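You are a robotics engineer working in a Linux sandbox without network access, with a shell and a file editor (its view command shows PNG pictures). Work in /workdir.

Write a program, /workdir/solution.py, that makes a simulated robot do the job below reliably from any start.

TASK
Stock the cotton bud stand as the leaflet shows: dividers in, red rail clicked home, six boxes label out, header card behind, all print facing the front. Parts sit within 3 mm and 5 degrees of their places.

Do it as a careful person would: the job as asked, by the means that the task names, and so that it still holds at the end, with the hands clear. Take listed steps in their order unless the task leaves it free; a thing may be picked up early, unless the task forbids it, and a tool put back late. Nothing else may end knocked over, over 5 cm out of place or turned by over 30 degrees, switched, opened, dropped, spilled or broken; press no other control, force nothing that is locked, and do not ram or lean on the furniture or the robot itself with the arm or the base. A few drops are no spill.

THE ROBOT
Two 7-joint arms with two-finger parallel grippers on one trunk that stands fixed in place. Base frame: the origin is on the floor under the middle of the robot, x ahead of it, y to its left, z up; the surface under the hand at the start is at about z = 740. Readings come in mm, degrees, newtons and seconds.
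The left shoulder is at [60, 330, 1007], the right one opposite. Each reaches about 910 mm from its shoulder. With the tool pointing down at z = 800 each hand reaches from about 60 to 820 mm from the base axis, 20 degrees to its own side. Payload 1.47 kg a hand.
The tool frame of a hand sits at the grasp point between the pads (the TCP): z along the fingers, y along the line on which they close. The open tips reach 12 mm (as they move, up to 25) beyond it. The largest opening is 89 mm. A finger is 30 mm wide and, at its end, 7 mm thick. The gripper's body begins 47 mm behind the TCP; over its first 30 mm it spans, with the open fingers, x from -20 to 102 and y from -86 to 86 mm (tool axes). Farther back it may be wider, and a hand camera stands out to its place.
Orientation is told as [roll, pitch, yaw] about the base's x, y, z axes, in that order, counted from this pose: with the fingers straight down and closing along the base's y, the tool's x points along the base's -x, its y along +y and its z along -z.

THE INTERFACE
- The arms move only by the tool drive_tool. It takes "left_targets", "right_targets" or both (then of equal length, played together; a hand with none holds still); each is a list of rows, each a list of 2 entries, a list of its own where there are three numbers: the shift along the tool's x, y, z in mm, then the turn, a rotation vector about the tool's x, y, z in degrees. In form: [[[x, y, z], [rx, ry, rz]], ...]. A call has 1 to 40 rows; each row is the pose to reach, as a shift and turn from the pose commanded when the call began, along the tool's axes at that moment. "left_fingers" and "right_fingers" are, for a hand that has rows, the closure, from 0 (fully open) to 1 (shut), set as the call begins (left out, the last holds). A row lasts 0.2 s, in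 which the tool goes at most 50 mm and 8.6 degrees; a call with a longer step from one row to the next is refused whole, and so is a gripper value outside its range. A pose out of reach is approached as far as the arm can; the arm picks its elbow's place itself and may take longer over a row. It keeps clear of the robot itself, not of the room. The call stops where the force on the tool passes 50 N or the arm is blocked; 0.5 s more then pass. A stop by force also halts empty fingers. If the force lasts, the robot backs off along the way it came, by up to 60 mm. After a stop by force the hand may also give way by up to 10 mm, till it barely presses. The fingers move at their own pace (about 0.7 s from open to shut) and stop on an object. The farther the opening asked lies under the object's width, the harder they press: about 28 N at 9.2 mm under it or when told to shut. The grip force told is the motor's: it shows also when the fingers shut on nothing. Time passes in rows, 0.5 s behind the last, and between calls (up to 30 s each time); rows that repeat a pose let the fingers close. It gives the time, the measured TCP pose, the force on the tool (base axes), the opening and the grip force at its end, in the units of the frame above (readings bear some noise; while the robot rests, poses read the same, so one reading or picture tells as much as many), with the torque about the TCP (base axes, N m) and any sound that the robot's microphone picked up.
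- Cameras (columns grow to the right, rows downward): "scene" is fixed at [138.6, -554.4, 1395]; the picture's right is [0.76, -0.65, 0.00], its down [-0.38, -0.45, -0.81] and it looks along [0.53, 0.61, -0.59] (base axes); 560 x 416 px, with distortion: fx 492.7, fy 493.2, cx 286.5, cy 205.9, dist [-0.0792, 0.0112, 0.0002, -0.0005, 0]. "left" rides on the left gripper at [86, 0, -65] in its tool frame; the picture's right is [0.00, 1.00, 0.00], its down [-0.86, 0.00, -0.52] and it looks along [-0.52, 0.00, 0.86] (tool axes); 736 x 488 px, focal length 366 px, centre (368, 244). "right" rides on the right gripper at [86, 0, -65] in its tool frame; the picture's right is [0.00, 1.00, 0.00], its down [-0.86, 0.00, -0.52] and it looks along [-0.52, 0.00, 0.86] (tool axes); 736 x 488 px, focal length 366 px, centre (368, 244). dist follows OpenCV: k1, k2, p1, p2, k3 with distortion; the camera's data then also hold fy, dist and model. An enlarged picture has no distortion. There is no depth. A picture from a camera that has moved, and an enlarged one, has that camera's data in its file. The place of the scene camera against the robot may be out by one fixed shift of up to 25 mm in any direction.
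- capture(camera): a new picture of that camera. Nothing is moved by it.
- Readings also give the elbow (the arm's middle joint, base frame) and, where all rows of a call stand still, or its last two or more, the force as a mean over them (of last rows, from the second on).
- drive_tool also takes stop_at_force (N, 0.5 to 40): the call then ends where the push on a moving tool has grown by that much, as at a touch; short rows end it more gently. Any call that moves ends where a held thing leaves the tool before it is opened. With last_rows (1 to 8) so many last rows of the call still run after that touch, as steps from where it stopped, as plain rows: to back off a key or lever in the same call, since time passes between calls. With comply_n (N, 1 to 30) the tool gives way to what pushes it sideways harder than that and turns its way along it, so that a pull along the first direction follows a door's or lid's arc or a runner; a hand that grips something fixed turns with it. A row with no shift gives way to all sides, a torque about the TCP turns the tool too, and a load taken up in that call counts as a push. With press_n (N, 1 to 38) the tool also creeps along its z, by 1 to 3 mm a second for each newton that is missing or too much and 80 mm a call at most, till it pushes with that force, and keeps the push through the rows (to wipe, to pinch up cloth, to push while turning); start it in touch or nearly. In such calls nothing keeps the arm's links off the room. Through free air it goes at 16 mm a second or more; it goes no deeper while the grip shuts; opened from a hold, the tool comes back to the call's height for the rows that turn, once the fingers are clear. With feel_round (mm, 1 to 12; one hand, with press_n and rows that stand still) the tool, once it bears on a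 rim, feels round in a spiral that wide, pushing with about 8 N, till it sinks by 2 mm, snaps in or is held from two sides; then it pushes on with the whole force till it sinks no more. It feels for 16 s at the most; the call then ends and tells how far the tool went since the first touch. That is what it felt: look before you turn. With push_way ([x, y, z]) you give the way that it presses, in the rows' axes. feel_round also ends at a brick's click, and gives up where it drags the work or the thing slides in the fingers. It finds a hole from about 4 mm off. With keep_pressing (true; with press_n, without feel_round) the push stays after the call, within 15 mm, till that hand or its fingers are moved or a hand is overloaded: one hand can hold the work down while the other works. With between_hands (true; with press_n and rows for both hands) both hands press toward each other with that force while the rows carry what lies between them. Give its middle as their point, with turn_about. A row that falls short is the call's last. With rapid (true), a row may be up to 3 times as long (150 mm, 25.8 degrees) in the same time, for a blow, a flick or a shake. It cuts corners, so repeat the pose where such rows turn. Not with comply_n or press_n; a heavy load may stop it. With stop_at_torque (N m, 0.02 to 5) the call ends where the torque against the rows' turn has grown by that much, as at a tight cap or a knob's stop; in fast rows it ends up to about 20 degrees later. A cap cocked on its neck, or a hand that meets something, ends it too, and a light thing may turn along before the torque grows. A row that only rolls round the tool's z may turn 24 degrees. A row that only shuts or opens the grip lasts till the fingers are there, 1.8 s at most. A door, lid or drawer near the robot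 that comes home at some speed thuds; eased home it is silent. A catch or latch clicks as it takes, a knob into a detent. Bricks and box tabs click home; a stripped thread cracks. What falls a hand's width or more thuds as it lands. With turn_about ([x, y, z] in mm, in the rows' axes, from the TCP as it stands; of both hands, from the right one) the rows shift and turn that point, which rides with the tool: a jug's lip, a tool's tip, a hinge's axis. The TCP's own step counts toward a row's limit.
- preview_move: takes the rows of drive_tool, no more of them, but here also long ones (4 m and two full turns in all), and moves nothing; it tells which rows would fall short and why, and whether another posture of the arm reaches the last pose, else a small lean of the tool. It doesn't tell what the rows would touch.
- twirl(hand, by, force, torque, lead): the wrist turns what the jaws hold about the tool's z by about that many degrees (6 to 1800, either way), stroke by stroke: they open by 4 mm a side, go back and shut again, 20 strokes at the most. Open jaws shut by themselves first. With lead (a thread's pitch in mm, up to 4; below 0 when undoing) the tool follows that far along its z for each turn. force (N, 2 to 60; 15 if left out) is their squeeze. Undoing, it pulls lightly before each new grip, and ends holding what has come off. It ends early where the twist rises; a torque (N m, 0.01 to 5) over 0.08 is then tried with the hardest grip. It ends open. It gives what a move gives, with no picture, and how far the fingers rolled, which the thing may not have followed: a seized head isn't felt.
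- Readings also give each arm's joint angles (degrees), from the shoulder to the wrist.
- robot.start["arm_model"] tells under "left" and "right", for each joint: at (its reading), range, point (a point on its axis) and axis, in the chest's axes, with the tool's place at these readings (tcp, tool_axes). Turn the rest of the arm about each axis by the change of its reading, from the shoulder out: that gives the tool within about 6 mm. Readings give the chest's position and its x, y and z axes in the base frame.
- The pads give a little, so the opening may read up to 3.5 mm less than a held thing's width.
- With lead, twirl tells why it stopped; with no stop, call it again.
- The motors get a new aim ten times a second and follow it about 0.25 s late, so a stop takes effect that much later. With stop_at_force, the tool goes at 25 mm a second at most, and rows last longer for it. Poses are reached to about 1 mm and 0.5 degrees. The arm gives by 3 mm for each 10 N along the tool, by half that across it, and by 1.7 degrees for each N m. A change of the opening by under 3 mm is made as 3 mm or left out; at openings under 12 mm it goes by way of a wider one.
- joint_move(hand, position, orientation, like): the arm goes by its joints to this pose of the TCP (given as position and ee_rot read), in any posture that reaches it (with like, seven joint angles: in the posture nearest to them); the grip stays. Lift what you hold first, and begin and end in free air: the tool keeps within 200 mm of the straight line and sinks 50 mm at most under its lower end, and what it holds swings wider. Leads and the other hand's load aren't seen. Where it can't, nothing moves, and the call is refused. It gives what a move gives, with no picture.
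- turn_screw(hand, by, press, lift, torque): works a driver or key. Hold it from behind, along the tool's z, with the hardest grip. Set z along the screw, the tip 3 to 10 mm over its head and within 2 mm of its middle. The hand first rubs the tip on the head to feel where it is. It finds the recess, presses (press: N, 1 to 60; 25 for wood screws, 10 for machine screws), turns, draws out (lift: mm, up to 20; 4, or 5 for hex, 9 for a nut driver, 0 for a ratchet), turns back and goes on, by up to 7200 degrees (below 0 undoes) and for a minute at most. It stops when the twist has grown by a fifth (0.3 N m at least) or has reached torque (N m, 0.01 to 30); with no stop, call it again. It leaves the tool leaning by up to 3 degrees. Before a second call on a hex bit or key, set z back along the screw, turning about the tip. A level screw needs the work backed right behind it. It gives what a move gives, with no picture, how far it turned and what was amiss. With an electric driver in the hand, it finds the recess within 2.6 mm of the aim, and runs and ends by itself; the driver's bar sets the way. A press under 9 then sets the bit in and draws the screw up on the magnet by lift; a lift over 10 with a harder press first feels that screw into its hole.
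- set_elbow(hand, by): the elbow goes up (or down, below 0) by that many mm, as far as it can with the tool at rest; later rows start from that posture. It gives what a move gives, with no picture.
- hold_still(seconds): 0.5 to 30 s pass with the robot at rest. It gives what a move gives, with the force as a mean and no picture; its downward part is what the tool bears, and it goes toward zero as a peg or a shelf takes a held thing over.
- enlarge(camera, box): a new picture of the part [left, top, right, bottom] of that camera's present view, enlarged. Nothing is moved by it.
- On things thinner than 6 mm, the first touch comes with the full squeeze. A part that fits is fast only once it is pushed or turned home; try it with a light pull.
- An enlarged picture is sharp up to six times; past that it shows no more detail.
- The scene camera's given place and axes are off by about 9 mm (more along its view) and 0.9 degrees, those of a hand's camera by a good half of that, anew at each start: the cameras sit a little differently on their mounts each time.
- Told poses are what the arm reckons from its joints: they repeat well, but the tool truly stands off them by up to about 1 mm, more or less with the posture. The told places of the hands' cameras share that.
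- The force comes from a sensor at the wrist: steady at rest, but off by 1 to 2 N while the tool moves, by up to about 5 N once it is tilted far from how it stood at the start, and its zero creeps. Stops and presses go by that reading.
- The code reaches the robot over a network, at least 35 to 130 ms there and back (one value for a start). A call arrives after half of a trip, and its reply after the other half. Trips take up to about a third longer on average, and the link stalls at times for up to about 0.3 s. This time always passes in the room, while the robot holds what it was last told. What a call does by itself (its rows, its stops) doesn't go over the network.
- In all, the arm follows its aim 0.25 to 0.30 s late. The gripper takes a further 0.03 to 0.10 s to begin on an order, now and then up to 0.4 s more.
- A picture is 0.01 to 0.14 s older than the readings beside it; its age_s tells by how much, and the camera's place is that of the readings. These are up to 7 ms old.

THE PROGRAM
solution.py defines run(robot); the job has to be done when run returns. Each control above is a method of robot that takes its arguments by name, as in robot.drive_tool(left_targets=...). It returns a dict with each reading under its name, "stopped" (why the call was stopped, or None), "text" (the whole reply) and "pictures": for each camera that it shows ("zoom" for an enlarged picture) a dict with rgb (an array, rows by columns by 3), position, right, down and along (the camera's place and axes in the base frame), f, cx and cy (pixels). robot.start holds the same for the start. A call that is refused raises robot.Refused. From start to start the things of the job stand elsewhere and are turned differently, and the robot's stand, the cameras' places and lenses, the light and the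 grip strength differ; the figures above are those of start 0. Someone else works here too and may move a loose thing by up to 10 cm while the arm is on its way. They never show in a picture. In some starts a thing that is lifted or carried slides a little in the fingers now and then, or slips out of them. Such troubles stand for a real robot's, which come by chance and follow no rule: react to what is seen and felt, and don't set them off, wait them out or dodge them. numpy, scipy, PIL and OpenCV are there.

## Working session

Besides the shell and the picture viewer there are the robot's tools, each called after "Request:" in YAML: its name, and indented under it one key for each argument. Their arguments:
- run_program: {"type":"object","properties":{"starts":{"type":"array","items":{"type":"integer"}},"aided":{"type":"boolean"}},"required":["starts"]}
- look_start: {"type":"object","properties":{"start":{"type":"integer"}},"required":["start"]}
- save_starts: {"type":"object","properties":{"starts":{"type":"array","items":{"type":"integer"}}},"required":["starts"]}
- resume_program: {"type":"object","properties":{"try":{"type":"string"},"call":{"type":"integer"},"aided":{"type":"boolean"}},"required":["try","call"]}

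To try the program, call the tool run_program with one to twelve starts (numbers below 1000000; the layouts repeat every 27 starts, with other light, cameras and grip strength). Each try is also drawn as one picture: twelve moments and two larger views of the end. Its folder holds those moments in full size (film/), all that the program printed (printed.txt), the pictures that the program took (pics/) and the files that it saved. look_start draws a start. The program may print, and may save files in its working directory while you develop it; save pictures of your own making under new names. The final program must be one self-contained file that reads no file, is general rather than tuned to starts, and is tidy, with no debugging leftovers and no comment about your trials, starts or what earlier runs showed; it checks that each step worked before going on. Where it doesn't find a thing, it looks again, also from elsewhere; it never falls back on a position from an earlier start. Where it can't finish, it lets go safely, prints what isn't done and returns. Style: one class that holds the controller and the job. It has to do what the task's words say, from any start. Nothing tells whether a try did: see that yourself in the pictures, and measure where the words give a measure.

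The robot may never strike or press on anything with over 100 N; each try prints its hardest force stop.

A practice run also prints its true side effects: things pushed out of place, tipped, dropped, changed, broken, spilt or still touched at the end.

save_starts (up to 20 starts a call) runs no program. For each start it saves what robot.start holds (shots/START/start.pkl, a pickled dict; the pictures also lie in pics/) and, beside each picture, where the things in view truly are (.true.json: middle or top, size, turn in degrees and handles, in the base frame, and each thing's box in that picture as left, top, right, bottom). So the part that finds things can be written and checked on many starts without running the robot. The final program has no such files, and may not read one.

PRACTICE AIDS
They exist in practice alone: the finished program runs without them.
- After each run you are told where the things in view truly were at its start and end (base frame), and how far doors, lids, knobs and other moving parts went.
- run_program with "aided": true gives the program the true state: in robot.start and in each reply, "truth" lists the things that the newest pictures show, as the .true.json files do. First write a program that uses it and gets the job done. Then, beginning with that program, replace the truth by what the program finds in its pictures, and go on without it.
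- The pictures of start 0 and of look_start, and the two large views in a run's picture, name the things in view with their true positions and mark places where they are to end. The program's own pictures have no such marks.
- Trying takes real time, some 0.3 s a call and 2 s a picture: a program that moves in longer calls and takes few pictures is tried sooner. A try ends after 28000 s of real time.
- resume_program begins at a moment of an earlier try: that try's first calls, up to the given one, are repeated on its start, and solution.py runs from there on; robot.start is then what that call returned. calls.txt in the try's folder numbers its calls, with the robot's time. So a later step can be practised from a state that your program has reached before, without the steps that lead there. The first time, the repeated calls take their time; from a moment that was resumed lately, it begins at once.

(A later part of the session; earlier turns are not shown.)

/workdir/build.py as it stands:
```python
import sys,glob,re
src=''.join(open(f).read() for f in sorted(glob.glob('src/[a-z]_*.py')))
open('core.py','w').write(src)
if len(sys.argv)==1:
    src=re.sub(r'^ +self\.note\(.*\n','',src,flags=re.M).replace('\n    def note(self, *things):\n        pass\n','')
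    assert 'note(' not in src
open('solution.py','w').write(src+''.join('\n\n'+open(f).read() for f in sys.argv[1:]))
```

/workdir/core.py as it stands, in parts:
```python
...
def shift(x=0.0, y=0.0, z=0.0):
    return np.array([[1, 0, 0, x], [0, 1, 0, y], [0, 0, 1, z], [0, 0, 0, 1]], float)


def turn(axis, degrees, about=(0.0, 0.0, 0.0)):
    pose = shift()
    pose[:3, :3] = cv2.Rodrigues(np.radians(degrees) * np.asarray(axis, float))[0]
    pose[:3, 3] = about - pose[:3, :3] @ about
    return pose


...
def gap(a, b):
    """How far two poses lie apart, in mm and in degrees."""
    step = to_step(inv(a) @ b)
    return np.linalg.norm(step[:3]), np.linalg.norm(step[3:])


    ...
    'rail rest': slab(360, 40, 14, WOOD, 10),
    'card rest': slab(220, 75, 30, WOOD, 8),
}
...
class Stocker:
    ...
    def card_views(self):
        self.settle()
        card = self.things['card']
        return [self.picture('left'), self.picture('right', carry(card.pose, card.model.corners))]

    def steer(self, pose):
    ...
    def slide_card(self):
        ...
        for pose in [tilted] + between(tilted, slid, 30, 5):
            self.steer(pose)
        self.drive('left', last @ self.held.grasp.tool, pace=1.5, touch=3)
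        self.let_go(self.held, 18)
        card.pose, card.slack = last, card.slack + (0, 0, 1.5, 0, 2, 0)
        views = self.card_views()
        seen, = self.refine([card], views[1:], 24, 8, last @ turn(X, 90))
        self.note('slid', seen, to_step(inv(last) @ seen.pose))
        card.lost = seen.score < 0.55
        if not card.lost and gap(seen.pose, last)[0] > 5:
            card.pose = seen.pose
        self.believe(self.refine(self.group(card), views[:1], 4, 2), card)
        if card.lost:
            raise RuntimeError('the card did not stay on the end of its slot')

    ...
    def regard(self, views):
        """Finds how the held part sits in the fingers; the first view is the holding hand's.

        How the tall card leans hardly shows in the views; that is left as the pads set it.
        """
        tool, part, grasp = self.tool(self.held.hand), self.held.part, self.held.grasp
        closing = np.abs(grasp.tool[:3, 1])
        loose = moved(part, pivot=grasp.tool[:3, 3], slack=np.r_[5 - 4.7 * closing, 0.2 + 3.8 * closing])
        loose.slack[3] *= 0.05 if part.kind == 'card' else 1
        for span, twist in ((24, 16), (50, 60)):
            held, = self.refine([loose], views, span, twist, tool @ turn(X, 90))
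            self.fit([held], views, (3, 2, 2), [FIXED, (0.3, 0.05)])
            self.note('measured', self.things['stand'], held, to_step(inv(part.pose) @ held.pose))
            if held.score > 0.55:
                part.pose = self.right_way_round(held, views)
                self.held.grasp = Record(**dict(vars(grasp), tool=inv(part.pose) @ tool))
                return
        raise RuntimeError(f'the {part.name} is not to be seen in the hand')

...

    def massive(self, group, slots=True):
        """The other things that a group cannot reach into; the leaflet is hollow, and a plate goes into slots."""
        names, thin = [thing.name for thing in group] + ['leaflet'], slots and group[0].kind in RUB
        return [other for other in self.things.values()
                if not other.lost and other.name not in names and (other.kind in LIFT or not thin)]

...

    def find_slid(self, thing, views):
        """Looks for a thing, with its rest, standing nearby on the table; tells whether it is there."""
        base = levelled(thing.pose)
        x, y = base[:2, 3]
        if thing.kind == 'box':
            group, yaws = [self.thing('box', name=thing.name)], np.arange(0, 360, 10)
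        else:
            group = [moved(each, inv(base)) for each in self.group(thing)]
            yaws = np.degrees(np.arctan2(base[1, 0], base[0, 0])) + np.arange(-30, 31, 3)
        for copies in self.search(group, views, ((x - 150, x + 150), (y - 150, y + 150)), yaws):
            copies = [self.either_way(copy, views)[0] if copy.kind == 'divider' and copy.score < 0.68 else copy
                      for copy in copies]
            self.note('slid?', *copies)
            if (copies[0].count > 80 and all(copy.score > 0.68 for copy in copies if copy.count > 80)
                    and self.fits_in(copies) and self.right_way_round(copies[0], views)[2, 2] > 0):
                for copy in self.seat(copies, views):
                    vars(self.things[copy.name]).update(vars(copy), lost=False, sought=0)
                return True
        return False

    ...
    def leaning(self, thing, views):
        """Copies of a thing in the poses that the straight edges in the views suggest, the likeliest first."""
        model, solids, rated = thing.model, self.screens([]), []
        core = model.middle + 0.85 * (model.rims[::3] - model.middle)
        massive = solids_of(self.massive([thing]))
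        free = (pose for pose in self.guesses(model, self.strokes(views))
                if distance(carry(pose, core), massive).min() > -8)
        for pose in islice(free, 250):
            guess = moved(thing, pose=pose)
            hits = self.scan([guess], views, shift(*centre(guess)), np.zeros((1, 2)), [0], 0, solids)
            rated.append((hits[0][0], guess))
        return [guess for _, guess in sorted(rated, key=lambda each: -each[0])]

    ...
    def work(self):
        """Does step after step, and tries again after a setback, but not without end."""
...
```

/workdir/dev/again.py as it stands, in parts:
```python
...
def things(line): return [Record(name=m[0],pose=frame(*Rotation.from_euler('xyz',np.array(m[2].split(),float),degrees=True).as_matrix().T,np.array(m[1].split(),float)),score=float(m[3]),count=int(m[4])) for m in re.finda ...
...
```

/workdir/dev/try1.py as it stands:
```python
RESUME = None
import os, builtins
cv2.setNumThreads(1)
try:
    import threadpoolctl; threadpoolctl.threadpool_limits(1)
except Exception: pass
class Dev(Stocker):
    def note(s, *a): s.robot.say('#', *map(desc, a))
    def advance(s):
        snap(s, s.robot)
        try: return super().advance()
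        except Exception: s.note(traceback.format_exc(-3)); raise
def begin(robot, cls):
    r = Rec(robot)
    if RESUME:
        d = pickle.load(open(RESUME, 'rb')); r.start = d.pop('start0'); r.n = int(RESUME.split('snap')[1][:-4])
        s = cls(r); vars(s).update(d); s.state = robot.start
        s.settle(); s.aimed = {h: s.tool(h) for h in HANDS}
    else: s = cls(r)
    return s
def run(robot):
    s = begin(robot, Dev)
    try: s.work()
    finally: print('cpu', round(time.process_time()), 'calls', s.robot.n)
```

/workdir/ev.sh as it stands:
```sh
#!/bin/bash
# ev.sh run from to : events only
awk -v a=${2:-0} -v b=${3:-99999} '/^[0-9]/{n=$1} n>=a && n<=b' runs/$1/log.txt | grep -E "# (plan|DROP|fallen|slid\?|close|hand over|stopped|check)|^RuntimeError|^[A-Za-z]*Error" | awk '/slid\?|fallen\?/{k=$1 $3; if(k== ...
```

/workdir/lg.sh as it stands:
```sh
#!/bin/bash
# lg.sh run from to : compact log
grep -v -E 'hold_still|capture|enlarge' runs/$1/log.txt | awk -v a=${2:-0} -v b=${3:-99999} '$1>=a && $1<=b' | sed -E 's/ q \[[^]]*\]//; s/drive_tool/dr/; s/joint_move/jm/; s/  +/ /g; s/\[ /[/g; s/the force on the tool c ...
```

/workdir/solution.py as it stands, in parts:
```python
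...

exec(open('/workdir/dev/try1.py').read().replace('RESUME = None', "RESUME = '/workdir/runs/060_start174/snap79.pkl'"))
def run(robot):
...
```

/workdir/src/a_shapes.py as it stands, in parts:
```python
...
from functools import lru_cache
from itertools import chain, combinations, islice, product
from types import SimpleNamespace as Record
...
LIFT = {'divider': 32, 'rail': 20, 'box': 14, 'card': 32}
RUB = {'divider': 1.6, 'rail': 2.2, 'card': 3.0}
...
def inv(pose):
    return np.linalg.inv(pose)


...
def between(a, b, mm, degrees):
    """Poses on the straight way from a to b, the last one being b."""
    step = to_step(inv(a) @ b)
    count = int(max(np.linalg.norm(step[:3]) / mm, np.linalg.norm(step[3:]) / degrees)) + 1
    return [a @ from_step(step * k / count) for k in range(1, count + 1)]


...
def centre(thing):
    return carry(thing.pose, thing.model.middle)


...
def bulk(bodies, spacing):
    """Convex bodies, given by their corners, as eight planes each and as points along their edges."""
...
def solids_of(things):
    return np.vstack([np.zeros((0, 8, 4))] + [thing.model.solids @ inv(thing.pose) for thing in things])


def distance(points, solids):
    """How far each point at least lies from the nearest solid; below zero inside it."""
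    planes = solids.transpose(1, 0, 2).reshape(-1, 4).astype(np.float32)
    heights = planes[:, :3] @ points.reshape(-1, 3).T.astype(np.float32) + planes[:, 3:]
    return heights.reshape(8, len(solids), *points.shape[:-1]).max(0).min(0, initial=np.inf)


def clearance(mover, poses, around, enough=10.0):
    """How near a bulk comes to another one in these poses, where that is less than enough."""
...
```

```bash
cd /workdir && cat > /tmp/t174b.py <<'E'
exec(open('/workdir/dev/try1.py').read().replace('RESUME = None', "RESUME = '/workdir/runs/060_start174/snap79.pkl'"))
class T(Dev):
    def advance(s): return super().advance() or s.slots[1].sits is not None
def run(robot):
    s = begin(robot, T)
    card = s.things['card']; rest = s.things['card rest'].pose
    card.pose = shift(714.5, 566, 771) @ turn(Z, 1.4) @ turn(Y, -14.5); card.slack = card.slack + (0, 0, 1.5, 0, 2, 0)
    card.lost = True; s.setbacks = 1
    s.work()
E
python build.py dev/rec.py /tmp/t174b.py
```

```text
(no output)
```

Request:
resume_program:
  try: "056_start174"
  call: 102
  aided: true

```text
start 174: the program ran to its end; ended at 694 s after 204 calls; force stops 0; side effects: none; picture: runs/065_start174/film.png
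truly, at the start (base frame, mm): cotton bud stand middle [643.0, 145.0, 780.0], turned -96.0 degrees; lane divider middle [608.0, 525.0, 798.0], turned 1.0 degrees; lane divider middle [712.0, -262.0, 798.0], turned 1.0 degrees; header card middle [607.0, 565.0, 841.0], turned 1.0 degrees; new bud box middle [544.0, 424.0, 778.0], turned -81.0 degrees; new bud box middle [635.0, 432.0, 778.0], turned 90.0 degrees; new bud box middle [719.0, 420.0, 778.0], turned -80.0 degrees; new bud box middle [509.0, -119.0, 778.0], turned 76.0 degrees; new bud box middle [614.0, -157.0, 778.0], turned -89.0 degrees; new bud box middle [777.0, -116.0, 778.0], turned -84.0 degrees; price rail middle [460.0, 140.0, 761.0], turned -94.0 degrees; large wash carton middle [400.0, 828.0, 807.0], turned -96.0 degrees; price card middle [290.0, 830.0, 776.0], turned 180.0 degrees; price card rest middle [290.0, 830.0, 751.0], turned -180.0 degrees; rail rest middle [460.0, 140.0, 747.0], turned -94.0 degrees; almond tester middle [520.0, -385.0, 792.0], turned -10.0 degrees
truly, at the end (base frame, mm): cotton bud stand middle [643.0, 145.0, 780.0], turned -96.0 degrees; lane divider middle [714.0, 525.0, 799.0], turned 1.0 degrees; lane divider middle [637.0, 88.0, 799.0], turned -6.0 degrees; header card middle [710.0, 569.0, 841.0], turned 1.0 degrees; new bud box middle [544.0, 424.0, 778.0], turned -81.0 degrees; new bud box middle [635.0, 432.0, 778.0], turned 90.0 degrees; new bud box middle [719.0, 420.0, 778.0], turned -80.0 degrees; new bud box middle [509.0, -119.0, 778.0], turned 76.0 degrees; new bud box middle [777.0, -116.0, 778.0], turned -84.0 degrees; price rail middle [460.0, 140.0, 761.0], turned -94.0 degrees; almond tester middle [520.0, -385.0, 792.0], turned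 -10.0 degrees; wild fig tester middle [605.0, -375.0, 792.0], turned -78.0 degrees; almond ticket middle [480.0, -535.0, 771.0], turned -90.0 degrees
Setback: no divider can be brought to its place.
Setback: no divider can be brought to its place.
Setback: no divider can be brought to its place.
Setback: no divider can be brought to its place.
Setback: no divider can be brought to its place.
Setback: no divider can be brought to its place.
Setback: no divider can be brought to its place.
Not done: divider, rail, box, box, box, box, box, box, card
```

```bash
cd /workdir && W=330 ./ev.sh 065_start174 79 260 | grep -v "^ \|Traceback\|^$" | cut -c1-300 | head -70
```

```text
103 # slid? [card [823.6 563.1 770.8] [0.4 -15. 0.1] s=0.12 n=532] [card rest [711.6 543.6 739.6] [-0. -0.1 1.3] s=0.73 n=527] [left divider [711.8 523.7 745.6] [-0.1 -0.1 1.1] s=0.80 n=511]
103 # fallen? [card [711.1 565.9 745.6] [-1.3 -0. 1.2] s=0.74 n=682]
103 # slid? [card rest [711.4 543.6 739.7] [-0. -0. 1.3] s=0.81 n=471] [left divider [711.4 523.7 745.6] [-0.1 -0. 1.1] s=0.94 n=467]
103 # fallen? [left divider [711.4 523.2 745.6] [-0.4 -0.1 1. ] s=0.89 n=529]
137 # slid? [left divider [712.1 523.8 745.8] [-0.1 0. 1.1] s=0.97 n=427] [card rest [711.3 543.8 739.9] [-0. 0. 1.3] s=0.84 n=449]
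137 # fallen? [left divider [711.9 522.8 745.9] [-0.8 0.1 0.9] s=0.86 n=616]
137 # slid? [card rest [711.4 543.8 739.9] [0. 0. 1.3] s=0.85 n=449]
171 # slid? [left divider [713. 523.8 745.8] [-0.2 -0. 1.2] s=0.97 n=425] [card rest [711.3 543.7 739.9] [-0. 0. 1.3] s=0.86 n=450]
171 # fallen? [left divider [713.3 522.5 745.7] [-1.1 -0.3 0.9] s=0.85 n=614]
171 # slid? [card rest [711.4 543.7 739.8] [-0. -0. 1.3] s=0.86 n=451]
204 # slid? [left divider [714.2 524.3 745.9] [-0.1 -0. 1.3] s=0.96 n=444] [card rest [711.4 544. 739.9] [-0. -0. 1.4] s=0.84 n=452]
204 # fallen? [left divider [714. 524.5 746.1] [-0. -0.1 1.4] s=0.84 n=613]
204 # slid? [card rest [711.4 543.9 739.9] [-0. -0. 1.4] s=0.84 n=452]
238 # slid? [left divider [714. 524.2 746. ] [-0. 0. 1.3] s=0.98 n=454] [card rest [711.3 543.9 740. ] [-0. 0. 1.3] s=0.84 n=424]
238 # fallen? [left divider [714.2 523.4 746. ] [-0.6 -0. 1.2] s=0.91 n=634]
238 # slid? [card rest [711.4 543.9 739.9] [-0. -0. 1.3] s=0.85 n=425]
```

```bash
cd /workdir && grep "#" runs/065_start174/log.txt | cut -c1-200 | sed -n 1,16p; sed -n '/^103 # fallen. .left/,$p' runs/065_start174/log.txt | grep -v "hold_still\|capture\|joint_move" | cut -c1-170 | head -24
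```

```text
103 # slid? [card [823.6 563.1 770.8] [  0.4 -15.    0.1] s=0.12 n=532] [card rest [711.6 543.6 739.6] [-0.  -0.1  1.3] s=0.73 n=527] [left divider [711.8 523.7 745.6] [-0.1 -0.1  1.1] s=0.80 n=511]
103 # slid? [card [717.4 566.4 768.6] [  0.7 -13.6   2. ] s=0.18 n=557] [card rest [611.4 541.3 740.1] [-0.  -0.   1.3] s=0.30 n=418] [left divider [608.9 519.9 746. ] [-1.3 -0.   1. ] s=0.23 n=867]
103 # slid? [card [753.1 517.4 771. ] [ -0.4 -14.6  26.1] s=0.16 n=509] [card rest [660.  449.7 739.8] [ 0.   0.  24.6] s=0.09 n=249] [left divider [672.2 438.  746.2] [  -1.4   -0.  -155. ] s=0.49 n=
103 # slid? [card [767.2 501.8 774.2] [ -0.7 -15.7 -15.6] s=0.14 n=480] [card rest [649.6 514.1 739.9] [ -0.   -0.  -13.8] s=0.12 n=415] [left divider [651.8 495.4 746.3] [ -1.1  -0.  -16.7] s=0.43 n=
103 # slid? [card [683.6 433.7 771.9] [ -0.2 -14.2 -23.4] s=0.22 n=460] [card rest [574.8 461.9 739.9] [  0.    0.  -23.5] s=0.05 n=256] [left divider [571.  442.5 746.2] [  0.4  -0.1 -23.2] s=0.39 n=
103 # slid? [card [663.6 481.1 770.6] [  0.1 -14.2  29.2] s=0.23 n=472] [card rest [576.4 411.3 739.9] [ 0.  -0.  28.9] s=0.05 n=193] [left divider [588.6 394.3 745.7] [ 0.   0.  29.3] s=0.43 n=401]
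103 # slid? [card [828.7 555.8 769.2] [  0.2 -16.7 -13.9] s=0.11 n=524] [card rest [713.4 560.9 739.9] [ 0.  -0.  -9.3] s=0.16 n=570] [left divider [712.9 541.5 745.2] [  0.8   0.1 -14.3] s=0.33 n=893
103 # slid? [card [828.4 415.7 770.7] [  0.8 -15.6 -29.2] s=0.17 n=219] [card rest [719.7 450.5 739.9] [  0.   -0.  -27.7] s=0.07 n=402] [left divider [709.1 431.  745.4] [  0.3  -0.1 149.1] s=0.55 n=
103 # slid? [card [809.7 628.2 770.3] [  0.6 -14.8   0.7] s=0.07 n=497] [card rest [702.  606.1 739.6] [ 0.  -0.   1.3] s=0.16 n=578] [left divider [697.4 581.2 745.9] [   5.     0.  -178.8] s=0.40 n=
103 # slid? [card [793.1 440.2 772.2] [  0.2 -14.8  10.4] s=0.18 n=366] [card rest [692.  402.8 739.9] [0.  0.  9.5] s=0.06 n=240] [left divider [696.1 383.7 745.8] [0.1 0.  5.6] s=0.34 n=467]
103 # slid? [card [566.2 446.3 771.5] [ -0.7 -14.7  15.6] s=0.27 n=284] [card rest [461.  401.4 739.9] [ 0.   0.  10.3] s=0.11 n=76] [left divider [472.8 380.  745.8] [ 0.1  0.  15.8] s=0.16 n=198]
103 # slid? [card [571.4 452.7 770.1] [ -0.3 -15.6  25. ] s=0.26 n=325] [card rest [479.2 385.5 739.9] [ 0.  -0.  25.6] s=0.02 n=96] [left divider [487.7 371.3 746. ] [ 0.3 -0.  26.2] s=0.12 n=192]
103 # fallen? [card [711.1 565.9 745.6] [-1.3 -0.   1.2] s=0.74 n=682]
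103 # slid? [card rest [711.4 543.6 739.7] [-0.  -0.   1.3] s=0.81 n=471] [left divider [711.4 523.7 745.6] [-0.1 -0.   1.1] s=0.94 n=467]
103 # slid? [card rest [655.2 542.3 740. ] [-0.  -0.   1.3] s=0.39 n=477] [left divider [657.8 520.  745.4] [   1.9    0.  -179.3] s=0.45 n=724]
103 # slid? [card rest [750.  599.4 739.9] [ 0. -0. -2.] s=0.05 n=459] [left divider [747.2 574.2 745.8] [-1.3 -0.2 -5.8] s=0.51 n=467]
103 # fallen? [left divider [711.4 523.2 745.6] [-0.4 -0.1  1. ] s=0.89 n=529]
106   drive_tool left t 270.7 [649.4, 517.7, 1046.7] [13.2, 11.0, -21.2] q [-11, 32, 0, 60, -17, 89, 147] F [-0.1, -0.2, 0.6] w 0.0 23.2  
109   drive_tool left t 279.5 [699.5, 519.8, 892.5] [-0.1, -10.0, 66.6] q [-15, 38, 2, 77, -10, 59, -122] F [-0.2, -0.4, 0.4] w 0.0 22.8  
110   drive_tool left t 282.6 [699.8, 519.9, 863.7] [-0.1, -10.0, 66.6] q [-16, 40, 2, 79, -11, 55, -122] F [-0.3, -0.5, 0.4] w 0.0 23.0 stopped in row 13 (left hand): th
111   drive_tool left t 289.1 [559.4, 520.1, 807.8] [-0.1, -10.1, 66.6] q [-20, 21, 0, 120, -14, 33, -121] F [0.0, -0.3, 0.2] w 0.0 22.2  
112   drive_tool left t 290.7 [559.3, 519.9, 843.0] [-0.1, -10.0, 66.6] q [-20, 17, 1, 119, -13, 38, -123] F [0.0, -0.4, 0.2] w 0.0 22.7  
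114   drive_tool left t 297.2 [519.7, 504.3, 874.2] [-0.1, -10.0, 66.6] q [-20, 7, 2, 127, -12, 40, -123] F [-0.2, -0.5, 0.8] w 0.0 22.4  
116   drive_tool left t 302.3 [399.8, 330.1, 1160.1] [0.0, 0.1, 179.9] q [-1, -24, 0, 108, 0, 96, 0] F [0.1, -0.4, 0.2] w 88.8 0.0  
137 # slid? [left divider [712.1 523.8 745.8] [-0.1  0.   1.1] s=0.97 n=427] [card rest [711.3 543.8 739.9] [-0.   0.   1.3] s=0.84 n=449]
137 # slid? [left divider [653.  524.  745.2] [-1.5 -0.  -2. ] s=0.41 n=666] [card rest [658.9 542.6 740.1] [ 0.  -0.   1.3] s=0.39 n=469]
137 # slid? [left divider [577.6 432.3 746.2] [ -1.3   0.  -26.1] s=0.48 n=453] [card rest [584.3 455.  739.9] [  0.   -0.  -27.1] s=0.03 n=351]
137 # slid? [left divider [586.3 410.5 746.6] [-0.   0.  22.3] s=0.47 n=493] [card rest [578.6 428.7 739.9] [ 0.   0.  22.6] s=0.05 n=383]
137 # slid? [left divider [575.9 421.6 746.2] [-0.6  0.  -1.9] s=0.46 n=540] [card rest [576.5 440.6 739.9] [ 0.   0.  -2.7] s=0.06 n=402]
137 # slid? [left divider [649.5 503.6 746.2] [  -0.6    0.  -165.9] s=0.36 n=718] [card rest [645.3 524.8 739.9] [ 0.   0.  11.3] s=0.12 n=385]
137 # slid? [left divider [745.9 575.2 745.6] [ 0.7  0.  -4.7] s=0.42 n=379] [card rest [739.6 599.4 739.8] [ 0. -0. -3.] s=0.06 n=482]
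137 # slid? [left divider [717.7 496.6 746.2] [-0.3  0.1 26.5] s=0.38 n=599] [card rest [708.4 512.2 740. ] [ 0.  -0.  29.8] s=0.14 n=335]
137 # slid? [left divider [695.7 412.6 745.8] [  0.7  -0.  175. ] s=0.51 n=372] [card rest [695.1 431.4 739.9] [ 0.  -0.  -5.8] s=0.06 n=226]
137 # slid? [left divider [681.1 383.2 745.1] [  0.3   0.  153.2] s=0.40 n=410] [card rest [689.8 400.6 739.9] [  0.  -0. -26.] s=0.09 n=228]
137 # slid? [left divider [587.3 495.5 746.2] [ 1.2 -0.  27.3] s=0.36 n=595] [card rest [581.8 511.6 739.9] [ 0.  -0.  26.9] s=0.04 n=439]
137 # slid? [left divider [700.3 385.6 745.8] [  -2.3    0.  -165.7] s=0.32 n=447] [card rest [691.9 398.5 739.9] [ 0.   0.  16.4] s=0.08 n=208]
137 # fallen? [left divider [711.9 522.8 745.9] [-0.8  0.1  0.9] s=0.86 n=616]
137 # slid? [card rest [711.4 543.8 739.9] [0.  0.  1.3] s=0.85 n=449]
137 # slid? [card rest [657.  542.5 740. ] [ 0.  -0.   1.3] s=0.40 n=461]
137 # slid? [card rest [709.9 606.5 740. ] [ 0.  -0.   1.3] s=0.24 n=394]
```

```bash
cd /workdir && export OMP_NUM_THREADS=1 OPENBLAS_NUM_THREADS=1; grep -H "not where it was\|not to be found" runs/04[4-9]*/printed.txt runs/05[0-6]*/printed.txt | sed -E 's#runs/([0-9]+_start[0-9]+)/printed.txt:Setback: the #\1 #; s/ is not where it was.//; s/ is not to be found./ NF/' | awk '{k=$1; $1=""; a[k]=a[k] ";" $0} END {for (k in a) print k, a[k]}' | sort | cut -c1-120; cat > /tmp/mv.py <<'E'
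import glob,re,numpy as np
T=r'\[([a-z0-9 ]+?) \[([^]]*)\] \[([^]]*)\] s=([\d.]+) n=(\d+)\]'
for f in sorted(glob.glob('runs/0[345]*/log.txt')):
    first={};out={}
    for l in open(f):
        if '#' not in l: continue
        for m in re.findall(T,l):
            if 'rest' in m[0] and float(m[3])>0.75:
                p=np.array(m[1].split(),float); first.setdefault(m[0],p)
                if np.linalg.norm(p-first[m[0]])>15: out[m[0]]=(p-first[m[0]]).round()[:2].tolist()
    if out: print(f.split('/')[1],out)
E
python /tmp/mv.py
```

```text
044_start75 ; stand; stand NF; stand NF; stand NF; stand NF; stand NF; stand NF
044_start87 ; left divider NF; left divider NF; left divider NF; left divider NF; left divider NF; left divider NF; left
044_start88 ; left divider
044_start92 ; box 5
044_start95 ; box 3
045_start100 ; box 4
045_start101 ; rail NF; rail NF; rail NF; rail NF; rail NF; rail NF; rail NF
045_start103 ; box 1
045_start87 ; box 2
045_start94 ; box 1
045_start96 ; rail NF; rail NF; rail NF; rail NF; rail NF; rail NF; rail NF
045_start97 ; rail
046_start105 ; box 6
046_start114 ; left divider; box 1
046_start116 ; box 6; box 1
047_start101 ; box 2
047_start102 ; box 6; card; card
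047_start119 ; box 3
048_start121 ; rail NF; rail NF; box 1
048_start122 ; left divider; box 5
048_start125 ; left divider
048_start126 ; left divider; box 1; card
048_start127 ; box 4
048_start131 ; card
049_start136 ; box 4
049_start137 ; left divider
049_start139 ; card
049_start144 ; box 2
053_start146 ; box 4; box 5; box 1
053_start147 ; box 2
053_start150 ; box 1
055_start152 ; box 6
055_start153 ; box 6
055_start154 ; left divider
055_start156 ; box 1
055_start158 ; box 6
056_start167 ; box 3
056_start168 ; left divider
056_start170 ; left divider
056_start172 ; box 6
056_start174 ; left divider; left divider NF; left divider NF; left divider
034_start64 {'rail rest': [-0.0, -37.0]}
043_start77 {'card rest': [31.0, -65.0]}
044_start92 {'card rest': [-5.0, -23.0]}
045_start99 {'rail rest': [-12.0, -65.0]}
```

```bash
cd /workdir && export OMP_NUM_THREADS=1 OPENBLAS_NUM_THREADS=1; python - <<'E'
from dev.sub import *
between('g','    def massive(self, group, slots=True):','    def find_slid(self, thing, views):','''    def massive(self, group, kind):
        """The other things that one of this kind cannot reach into; the leaflet is hollow, and plates go into slots."""
        names = [thing.name for thing in group] + ['leaflet']
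        return [other for other in self.things.values() if not other.lost and other.name not in names
                and not any(plate in RUB and holder not in LIFT for plate, holder in permutations((kind, other.kind)))]

    def fits_in(self, group):
        """Whether things, as found, stay out of the others."""
        solids = np.vstack([solids_of(self.massive(group, 'box')), bulk(self.fences, 1e4).solids])
        return all(distance(centre(thing), solids) > 0 for thing in group) and all(
            clearance(thing.model, [inv(other.pose) @ thing.pose], other.model) > -4
            for thing in group for other in self.massive(group, thing.kind))

''')
sub('g','solids_of(self.massive([thing]))','solids_of(self.massive([thing], thing.kind))')
sub('a','islice, product','islice, permutations, product')
E
grep -n "itertools" src/a_shapes.py; python build.py dev/rec.py /tmp/t174b.py
```

```text
13:from itertools import chain, combinations, islice, permutations, product
```

Request:
resume_program:
  try: "056_start174"
  call: 102
  aided: true

```text
start 174: the program ran to its end; ended at 487 s after 201 calls; force stops 0; side effects: none; picture: runs/066_start174/film.png
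truly, at the start (base frame, mm): cotton bud stand middle [643.0, 145.0, 780.0], turned -96.0 degrees; lane divider middle [608.0, 525.0, 798.0], turned 1.0 degrees; lane divider middle [712.0, -262.0, 798.0], turned 1.0 degrees; header card middle [607.0, 565.0, 841.0], turned 1.0 degrees; new bud box middle [544.0, 424.0, 778.0], turned -81.0 degrees; new bud box middle [635.0, 432.0, 778.0], turned 90.0 degrees; new bud box middle [719.0, 420.0, 778.0], turned -80.0 degrees; new bud box middle [509.0, -119.0, 778.0], turned 76.0 degrees; new bud box middle [614.0, -157.0, 778.0], turned -89.0 degrees; new bud box middle [777.0, -116.0, 778.0], turned -84.0 degrees; price rail middle [460.0, 140.0, 761.0], turned -94.0 degrees; large wash carton middle [400.0, 828.0, 807.0], turned -96.0 degrees; price card middle [290.0, 830.0, 776.0], turned 180.0 degrees; price card rest middle [290.0, 830.0, 751.0], turned -180.0 degrees; rail rest middle [460.0, 140.0, 747.0], turned -94.0 degrees; almond tester middle [520.0, -385.0, 792.0], turned -10.0 degrees
truly, at the end (base frame, mm): cotton bud stand middle [643.0, 145.0, 780.0], turned -96.0 degrees; lane divider middle [648.0, 203.0, 799.0], turned -6.0 degrees; lane divider middle [637.0, 88.0, 799.0], turned -6.0 degrees; header card middle [839.0, 572.0, 871.0], turned 1.0 degrees; new bud box middle [544.0, 424.0, 778.0], turned -81.0 degrees; new bud box middle [635.0, 432.0, 778.0], turned 90.0 degrees; new bud box middle [719.0, 420.0, 778.0], turned -80.0 degrees; new bud box middle [509.0, -119.0, 778.0], turned 76.0 degrees; new bud box middle [614.0, -157.0, 778.0], turned -89.0 degrees; new bud box middle [777.0, -116.0, 778.0], turned -84.0 degrees; price rail middle [460.0, 140.0, 761.0], turned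 -94.0 degrees; rail rest middle [460.0, 140.0, 747.0], turned -94.0 degrees; leaflet middle [890.0, 174.0, 873.0], turned -86.0 degrees; card rest middle [740.0, 547.0, 755.0], turned 0.0 degrees; almond tester middle [520.0, -385.0, 792.0], turned -10.0 degrees; wild fig tester middle [605.0, -375.0, 792.0], turned -78.0 degrees
Setback: the card did not stay on the end of its slot.
The stand is stocked.
```

```bash
cd /workdir && W=260 ./lg.sh 066_start174 103 290 | sed -E 's/\[stand[^n]*n=[0-9]+\]//' | grep -v "hold_still\|capture\|enlarge\|jo left\|jo right\|s=0.[0-5][0-9] n=[0-9]*\] .*s=0.[0-5]" | cut -c1-150 | head -90
```

```text
103 # slid? [card [824.1 564.6 771.4] [1.2 -15.2 -0.5] s=0.11 n=528] [card rest [711.5 543.9 739.7] [-0. -0. 1.3] s=0.72 n=535] [left divider [711.8 5
103 # fallen? [card [711.1 566. 745.8] [-1.3 -0. 1.3] s=0.73 n=681]
103 # slid? [card rest [711.4 543.8 739.8] [-0. -0. 1.3] s=0.81 n=480] [left divider [711.4 524. 745.7] [-0.1 -0. 1.2] s=0.95 n=469]
103 # slid? [left divider [711.4 523.9 745.6] [-0.1 -0.1 1.2] s=0.95 n=469] [card rest [711.4 543.8 739.6] [-0.1 -0.1 1.3] s=0.81 n=480]
103 # plan card left 1.54 42 4 [-2.51 0. 172.77 179.56 0. 12.56]
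104 jm right t 262.0 [459.7, -215.3, 1118.5] [-12.3, -8.3, 117.1] F [0.4, 0.3, 0.1] w 88.8 0.1 
105 jm right t 264.3 [399.8, -330.0, 1160.2] [0.1, 0.0, -179.7] F [0.3, -0.4, 0.1] w 88.8 0.1 
106 dr left t 266.1 [649.3, 517.7, 1046.8] [13.0, 11.1, -21.0] F [0.0, 0.0, 0.3] w 23.6 0.2 
107 jm left t 268.6 [675.5, 539.5, 1017.5] [-1.0, 6.6, -101.6] F [-0.1, -0.4, -0.2] w 23.6 0.2 
108 jm left t 271.1 [699.4, 571.1, 998.6] [1.3, 8.2, -178.7] F [-0.3, 0.0, 0.2] w 23.6 0.1 
109 dr left t 272.4 [699.3, 571.1, 982.8] [1.4, 8.1, -178.6] F [0.2, -0.5, 0.3] w 23.6 0.0 
111 # close look [card [710.7 565.7 746. ] [-1.4 -0. 1.4] s=0.90 n=62]
112 dr left t 274.6 [699.4, 571.1, 982.9] [1.3, 8.1, -178.6] F [0.3, -0.4, 0.2] w 23.6 0.0 
113 dr left t 278.6 [707.8, 569.4, 918.6] [1.4, 8.1, -178.6] F [0.4, -0.5, 0.4] w 23.6 0.1 
114 dr left t 280.3 [707.8, 569.4, 918.7] [1.3, 8.1, -178.5] F [-0.4, -0.3, 0.3] w 4.0 25.8 
115 dr left t 281.7 [707.8, 565.8, 926.8] [-0.1, 8.0, -178.7] F [-0.2, -0.7, 0.2] w 4.0 25.6 
116 dr left t 284.8 [665.7, 565.0, 944.9] [-0.1, 22.3, -178.7] F [0.1, -1.1, -0.2] w 4.0 26.0 
119 # measured  [card [660.3 565.5 790.4] [0.1 0.1 1.2] s=0.74 n=22] [-46.26 0.05 24.37 -0.01 14.4 -0.11]
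120 dr left t 288.0 [669.8, 565.1, 941.4] [-0.1, 28.8, -178.7] F [-0.4, -0.3, 1.2] w 4.0 25.7 stopped in row 5 (left hand): TOUCH
123 # measured  [card [643.7 564.7 802.4] [-0.2 4.9 1.3] s=0.72 n=20] [-35.7 -0.13 19.33 -0.02 11.93 0.03]
124 dr left t 290.6 [669.1, 565.7, 942.1] [0.2, 30.7, -178.4] F [-0.4, -0.4, 3.2] w 4.0 25.6 stopped in row 2 (left hand): TOUCH
127 # measured  [card [650.6 564.4 802.8] [-0.2 2.2 1.4] s=0.72 n=20] [2.69 -0.08 0.64 0. -1.09 0.01]
128 dr left t 293.2 [668.6, 564.9, 944.7] [0.0, 31.3, -178.5] F [-0.5, 0.3, 0.3] w 4.0 25.8 
129 dr left t 294.5 [671.4, 564.9, 943.0] [0.1, 34.7, -178.5] F [0.0, -0.7, 0.7] w 4.0 26.1 stopped in row 3 (left hand): TOUCH
132 # measured  [card [662.1 564.9 802.9] [-0.1 -1.6 1.4] s=0.80 n=20] [1.96 -0.06 0.57 0. -0.8 0. ]
133 dr left t 297.3 [671.1, 564.5, 946.5] [0.0, 35.3, -178.6] F [-0.4, -0.4, 0.3] w 4.0 26.1 
134 dr left t 298.8 [677.3, 565.8, 943.3] [0.1, 38.0, -178.4] F [-0.2, -0.1, 2.0] w 4.0 25.6 stopped in row 4 (left hand): TOUCH
137 # measured  [card [674.1 565.4 800.5] [-0.1 -3.7 1.3] s=0.80 n=20] [-0.01 0.02 -1.41 -0. 0. -0.05]
138 dr left t 301.6 [677.5, 565.4, 945.0] [0.3, 38.1, -178.5] F [-0.2, -0.3, 0.2] w 4.0 26.0 
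139 dr left t 303.0 [683.8, 565.3, 943.4] [0.1, 40.6, -178.6] F [-0.4, -0.5, 0.6] w 4.0 25.8 stopped in row 4 (left hand): TOUCH
142 # measured  [card [687.7 565.2 801.7] [-0.1 -6.6 1.3] s=0.76 n=20] [0.7 -0.07 -0.38 0. -0.29 -0.02]
143 dr left t 305.6 [683.1, 565.4, 946.0] [0.4, 40.9, -178.4] F [0.1, 0.1, -0.3] w 4.0 25.4 
144 dr left t 307.1 [690.7, 565.5, 942.7] [0.3, 43.3, -178.4] F [-0.7, 0.1, 1.9] w 4.0 25.3 stopped in row 4 (left hand): TOUCH
147 # measured  [card [701.1 565.2 802. ] [-0.2 -9.3 1.4] s=0.76 n=20] [0.84 -0.14 0.33 0. -0.34 -0. ]
148 dr left t 309.9 [690.0, 565.1, 944.9] [0.2, 43.3, -178.5] F [-0.8, -0.3, 0.0] w 4.0 25.2 
149 dr left t 311.4 [697.3, 566.2, 941.7] [0.3, 45.6, -178.4] F [-0.9, -0.5, 2.8] w 4.0 25.8 stopped in row 5 (left hand): TOUCH
152 # measured  [card [713.6 565.9 800.2] [-0. -12.1 1.3] s=0.76 n=20] [0.54 -0.02 -0.86 -0. -0.22 -0.06]
153 dr left t 314.2 [696.7, 565.6, 943.9] [0.2, 46.3, -178.5] F [-0.1, -0.4, -0.1] w 4.0 25.2 
154 dr left t 315.8 [706.0, 566.0, 941.2] [0.1, 47.1, -178.5] F [0.1, -0.4, 2.2] w 4.0 25.3 stopped in row 5 (left hand): TOUCH
157 # measured  [card [727.2 565.9 800.8] [0. -13.8 1.3] s=0.72 n=20] [2. -0.09 -0.75 0. -0.81 -0.05]
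158 dr left t 318.6 [704.9, 565.6, 943.6] [0.2, 47.0, -178.5] F [0.0, -0.5, 0.0] w 4.0 25.5 
159 dr left t 320.2 [714.1, 565.9, 940.5] [-0.1, 47.9, -178.7] F [-0.2, -0.4, 1.5] w 4.0 25.5 stopped in row 5 (left hand): TOUCH
162 # measured  [card [735.7 566.6 799.1] [0.1 -14. 1.2] s=0.80 n=20] [0.22 0.02 -1.63 -0. -0.09 -0.07]
163 dr left t 323.0 [713.0, 565.7, 941.8] [0.0, 47.6, -178.6] F [-0.2, -0.7, 0.1] w 4.0 25.3 
164 dr left t 324.4 [717.3, 566.3, 940.5] [0.3, 48.2, -178.5] F [-0.1, -0.1, 0.4] w 4.0 25.1 stopped in row 4 (left hand): TOUCH
167 # measured  [card [739.6 566.5 799.5] [-0.2 -14. 1.2] s=0.72 n=20] [0.29 0. -1.39 -0. -0.12 -0.05]
168 dr left t 327.1 [717.3, 566.1, 943.4] [0.3, 48.0, -178.4] F [-0.3, -0.4, 0.0] w 4.0 26.1 
169 dr left t 328.6 [724.6, 566.9, 940.2] [0.3, 48.5, -178.5] F [0.0, -0.5, 0.5] w 4.0 25.5 stopped in row 4 (left hand): TOUCH
172 # measured  [card [748.7 566.8 800.2] [-0.2 -14.7 1.2] s=0.72 n=20] [1.42 -0.08 -0.72 0. -0.58 -0.02]
173 dr left t 331.4 [724.1, 566.6, 943.0] [0.2, 48.4, -178.6] F [-0.1, -0.4, 0.0] w 4.0 25.6 
174 dr left t 333.0 [733.7, 566.8, 940.1] [0.1, 48.7, -178.6] F [0.2, -0.4, 1.8] w 4.0 26.1 stopped in row 5 (left hand): TOUCH
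177 # measured  [card [757.1 567. 799.6] [-0.1 -14.7 1.2] s=0.72 n=20] [0.38 -0.02 -1.18 -0. -0.15 -0.06]
178 dr left t 335.8 [732.1, 566.1, 941.4] [0.1, 48.5, -178.6] F [-0.2, -0.2, -0.2] w 4.0 25.2 
179 dr left t 337.4 [741.3, 567.1, 940.2] [0.2, 48.9, -178.5] F [-0.6, -0.4, 2.3] w 4.0 25.6 stopped in row 5 (left hand): TOUCH
182 # measured  [card [766.2 567.4 800.5] [-0.2 -15.1 1.3] s=0.80 n=20] [1.21 -0.07 -0.62 0. -0.49 0.05]
183 dr left t 340.1 [740.7, 566.8, 941.2] [0.2, 48.5, -178.5] F [0.1, -0.6, -0.3] w 4.0 25.0 
184 dr left t 341.6 [749.5, 567.3, 940.0] [0.0, 48.8, -178.6] F [0.4, 0.1, 1.9] w 4.0 26.0 stopped in row 5 (left hand): TOUCH
187 # measured  [card [771.5 567.8 798.3] [0. -14.3 1.3] s=0.80 n=20] [-1.25 0.01 -1.63 -0. 0.51 -0.07]
188 dr left t 344.3 [748.4, 567.0, 940.9] [-0.1, 48.7, -178.8] F [-0.3, -0.2, -0.1] w 4.0 25.3 
189 dr left t 345.7 [755.1, 568.3, 939.9] [-0.1, 49.0, -178.7] F [0.2, -0.8, 1.3] w 4.0 25.8 stopped in row 4 (left hand): TOUCH
192 # measured  [card [778. 568.7 799.1] [0.3 -14.4 1.1] s=0.76 n=20] [-1.21 0.03 -1.12 -0. 0.49 -0.18]
193 dr left t 348.5 [753.7, 568.0, 941.6] [0.2, 49.0, -178.5] F [-0.1, 0.4, -0.1] w 4.0 25.4 
194 dr left t 349.9 [759.0, 567.6, 939.8] [0.4, 49.2, -178.4] F [0.3, -0.5, 0.8] w 4.0 25.5 stopped in row 4 (left hand): TOUCH
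197 # measured  [card [784.2 567.5 799.9] [-0.2 -15.1 1.3] s=0.76 n=20] [0.69 -0.06 -0.79 0. -0.28 -0.03]
198 dr left t 352.6 [758.7, 567.3, 943.2] [0.3, 49.0, -178.4] F [0.0, -0.2, -0.3] w 4.0 25.6 
199 dr left t 354.2 [764.8, 567.5, 940.1] [0.2, 49.1, -178.5] F [-0.2, -0.3, 0.2] w 4.0 25.8 stopped in row 4 (left hand): TOUCH
202 # measured  [card [790.7 567.6 801.8] [-0.2 -15.6 1.3] s=0.72 n=20] [2.1 -0.1 0.62 0. -0.86 -0.06]
203 dr left t 356.8 [764.7, 567.8, 943.3] [0.4, 49.0, -178.3] F [-0.1, -0.1, -0.2] w 4.0 25.4 
204 dr left t 358.3 [772.7, 567.3, 941.6] [0.2, 49.1, -178.6] F [-0.2, -0.5, 0.3] w 4.0 25.8 stopped in row 4 (left hand): TOUCH
207 # measured  [card [798.2 567.7 802.2] [-0.2 -15.3 1.3] s=0.80 n=20] [1.35 -0.1 -0.66 0. -0.55 0. ]
208 dr left t 360.9 [772.6, 567.7, 945.9] [0.2, 49.1, -178.6] F [-0.1, -0.4, -0.2] w 4.0 26.4 
209 dr left t 362.2 [777.0, 568.2, 943.5] [0.1, 49.2, -178.6] F [-0.4, -0.4, -0.1] w 4.0 25.8 stopped in row 4 (left hand): TOUCH
212 # measured  [card [802.5 568.4 802.9] [-0. -15.2 1.1] s=0.80 n=20] [1.15 -0.02 -1.04 -0. -0.47 -0.06]
213 dr left t 365.1 [777.0, 568.2, 947.0] [0.2, 49.1, -178.6] F [-0.1, -0.6, -0.4] w 4.0 25.5 
214 dr left t 367.0 [779.6, 567.9, 941.4] [0.0, 49.2, -178.7] F [-0.5, 0.0, 0.4] w 4.0 26.0 stopped in row 7 (left hand): TOUCH
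215 dr left t 368.5 [779.7, 567.9, 941.6] [0.6, 48.9, -178.3] F [-0.4, -0.5, 0.1] w 18.0 0.1 
216 dr left t 373.5 [698.9, 565.9, 1011.6] [0.6, 48.8, -178.3] F [-0.4, -0.4, 0.3] w 18.0 0.0 
219 # slid [card [817.7 568.2 771.5] [-0.1 -14.5 1.4] s=0.00 n=0] [-0. 0. 0. 0. 0. 0.]
219 # Traceback (most recent call last):
221 dr left t 380.2 [698.5, 565.7, 1071.3] [0.6, 48.9, -178.3] F [-0.5, 0.1, 0.4] w 18.0 0.1 
222 jm right t 382.7 [448.7, -195.1, 1099.6] [-15.3, -4.7, 114.0] F [0.5, -0.2, 0.2] w 88.8 0.0 
223 jm right t 385.1 [432.8, -76.7, 1051.8] [4.1, -31.2, 40.6] F [0.9, 0.1, 0.1] w 88.8 0.1 
224 dr left t 386.9 [698.5, 566.0, 1071.2] [0.6, 48.9, -178.3] F [-0.1, -0.2, 0.4] w 88.8 0.0 
225 jm left t 388.7 [747.2, 441.8, 1014.1] [-21.4, -6.0, 115.2] F [0.3, -0.5, 0.3] w 88.8 0.1 
228 jm left t 392.3 [720.4, 480.8, 1014.4] [1.6, -11.0, 47.8] F [-0.1, -0.3, 0.4] w 88.8 0.1 
231 jm left t 396.3 [701.8, 524.6, 1009.5] [-4.6, 5.2, 154.2] F [-0.2, -0.4, 0.4] w 88.8 0.0 
232 jm left t 399.0 [683.2, 567.2, 1009.0] [10.0, -3.3, -99.9] F [-0.2, -0.5, 0.0] w 88.8 0.0 
233 jm left t 401.8 [662.5, 609.2, 1012.0] [-12.6, -12.0, 8.1] F [-0.3, -0.1, 0.2] w 88.8 0.1 
236 jm left t 405.6 [689.6, 655.9, 1012.6] [20.1, -7.3, -81.9] F [0.0, 0.0, 0.3] w 88.8 0.0 
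239 jm left t 409.1 [716.1, 572.2, 1003.8] [17.6, 6.8, -68.9] F [0.1, -0.1, 0.6] w 88.8 0.1 
```

```bash
cd /workdir && export OMP_NUM_THREADS=1 OPENBLAS_NUM_THREADS=1; cat > /tmp/ms.py <<'E'
import glob,re,numpy as np,collections
T=r'\[([a-z0-9 ]+?) \[([^]]*)\] \[([^]]*)\] s=([\d.]+) n=(\d+)\]'
D=collections.defaultdict(list)
for f in sorted(glob.glob('runs/04[4-9]*/log.txt')+glob.glob('runs/05[0-5]*/log.txt')):
    for l in open(f):
        if '# measured' in l:
            m=re.findall(T,l)[-1]
            if float(m[3])>.55: D[m[0].strip('0123456789 ').split()[-1]].append((int(m[4]),float(m[3]),f.split('/')[1],l.split()[0]))
for k,v in D.items():
    v.sort(); print(k,len(v),np.percentile([a[0] for a in v],[1,5,50]),v[:5])
E
python /tmp/ms.py
```

```text
divider 374 [102.73 119.   159.5 ] [(92, 0.88, '049_start140', '69'), (94, 0.91, '049_start140', '64'), (99, 0.81, '046_start113', '69'), (102, 0.92, '049_start133', '69'), (103, 0.85, '046_start113', '64')]
rail 174 [113.73 117.   138.  ] [(111, 0.91, '047_start101', '192'), (113, 0.71, '046_start107', '163'), (114, 0.61, '046_start107', '157'), (115, 0.87, '047_start101', '198'), (115, 0.9, '044_start94', '176')]
box 521 [239. 259. 312.] [(97, 0.62, '053_start147', '389'), (227, 0.83, '055_start158', '266'), (232, 0.87, '046_start109', '342'), (237, 0.84, '048_start130', '360'), (237, 0.91, '053_start146', '316')]
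card 205 [ 71.   76.2 114. ] [(67, 0.89, '055_start156', '482'), (70, 0.89, '048_start129', '411'), (71, 0.86, '046_start116', '543'), (71, 0.88, '048_start124', '382'), (74, 0.77, '044_start96', '434')]
```

```bash
cd /workdir && export OMP_NUM_THREADS=1 OPENBLAS_NUM_THREADS=1; python - <<'E'
from dev.sub import *
sub('f','            if held.score > 0.55:\n','            if held.score > 0.55 and held.count > 50:\n')
sub('f','''        card = self.things['card']

        def poses():''','''        card = self.things['card'] = self.thing('card', self.things['card'].pose, rest='card rest')

        def poses():''')
sub('f','''        card.lost = seen.score < 0.55
        if not card.lost and gap(seen.pose, last)[0] > 5:''','''        card.lost = seen.score < 0.55 and seen.count > 30
        if seen.score > 0.55 and gap(seen.pose, last)[0] > 5:''')
E
python build.py dev/rec.py /tmp/t174b.py
```

```text
(no output)
```

Request:
resume_program:
  try: "056_start174"
  call: 102
  aided: true

```text
start 174: the program ran to its end; ended at 384 s after 105 calls; force stops 0; side effects: none; picture: runs/067_start174/film.png
truly, at the start (base frame, mm): cotton bud stand middle [643.0, 145.0, 780.0], turned -96.0 degrees; lane divider middle [608.0, 525.0, 798.0], turned 1.0 degrees; lane divider middle [712.0, -262.0, 798.0], turned 1.0 degrees; header card middle [607.0, 565.0, 841.0], turned 1.0 degrees; new bud box middle [544.0, 424.0, 778.0], turned -81.0 degrees; new bud box middle [635.0, 432.0, 778.0], turned 90.0 degrees; new bud box middle [719.0, 420.0, 778.0], turned -80.0 degrees; new bud box middle [509.0, -119.0, 778.0], turned 76.0 degrees; new bud box middle [614.0, -157.0, 778.0], turned -89.0 degrees; new bud box middle [777.0, -116.0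, 778.0], turned -84.0 degrees; price rail middle [460.0, 140.0, 761.0], turned -94.0 degrees; large wash carton middle [400.0, 828.0, 807.0], turned -96.0 degrees; price card middle [290.0, 830.0, 776.0], turned 180.0 degrees; price card rest middle [290.0, 830.0, 751.0], turned -180.0 degrees; rail rest middle [460.0, 140.0, 747.0], turned -94.0 degrees; almond tester middle [520.0, -385.0, 792.0], turned -10.0 degrees
truly, at the end (base frame, mm): cotton bud stand middle [643.0, 145.0, 780.0], turned -96.0 degrees; lane divider middle [648.0, 202.0, 799.0], turned -6.0 degrees; lane divider middle [637.0, 88.0, 799.0], turned -6.0 degrees; header card middle [794.0, 567.0, 863.0], turned 2.0 degrees; new bud box middle [544.0, 424.0, 778.0], turned -81.0 degrees; new bud box middle [635.0, 432.0, 778.0], turned 90.0 degrees; new bud box middle [719.0, 420.0, 778.0], turned -80.0 degrees; new bud box middle [509.0, -119.0, 778.0], turned 76.0 degrees; new bud box middle [614.0, -157.0, 778.0], turned -89.0 degrees; new bud box middle [777.0, -116.0, 778.0], turned -84.0 degrees; price rail middle [460.0, 140.0, 761.0], turned -94.0 degrees; rail rest middle [460.0, 140.0, 747.0], turned -94.0 degrees; leaflet middle [890.0, 174.0, 873.0], turned -86.0 degrees; card rest middle [711.0, 543.0, 755.0], turned 2.0 degrees; almond tester middle [520.0, -385.0, 792.0], turned -10.0 degrees; wild fig tester middle [605.0, -375.0, 792.0], turned -78.0 degrees
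Setback: the way to the card is not free.
The stand is stocked.
```

```bash
cd /workdir && cp -r src old/src_067 && python build.py && python dev/lint.py; awk 'length>120' core.py; python build.py dev/rec.py dev/try1.py
```

```text
unused run
unused method __init__
undefined set()
fit long 56
places long 46
fields never read set()
2315 lines
        """Brings the held card to a pose in its rest; again if it gives way in the fingers, and higher if it catches."""
```

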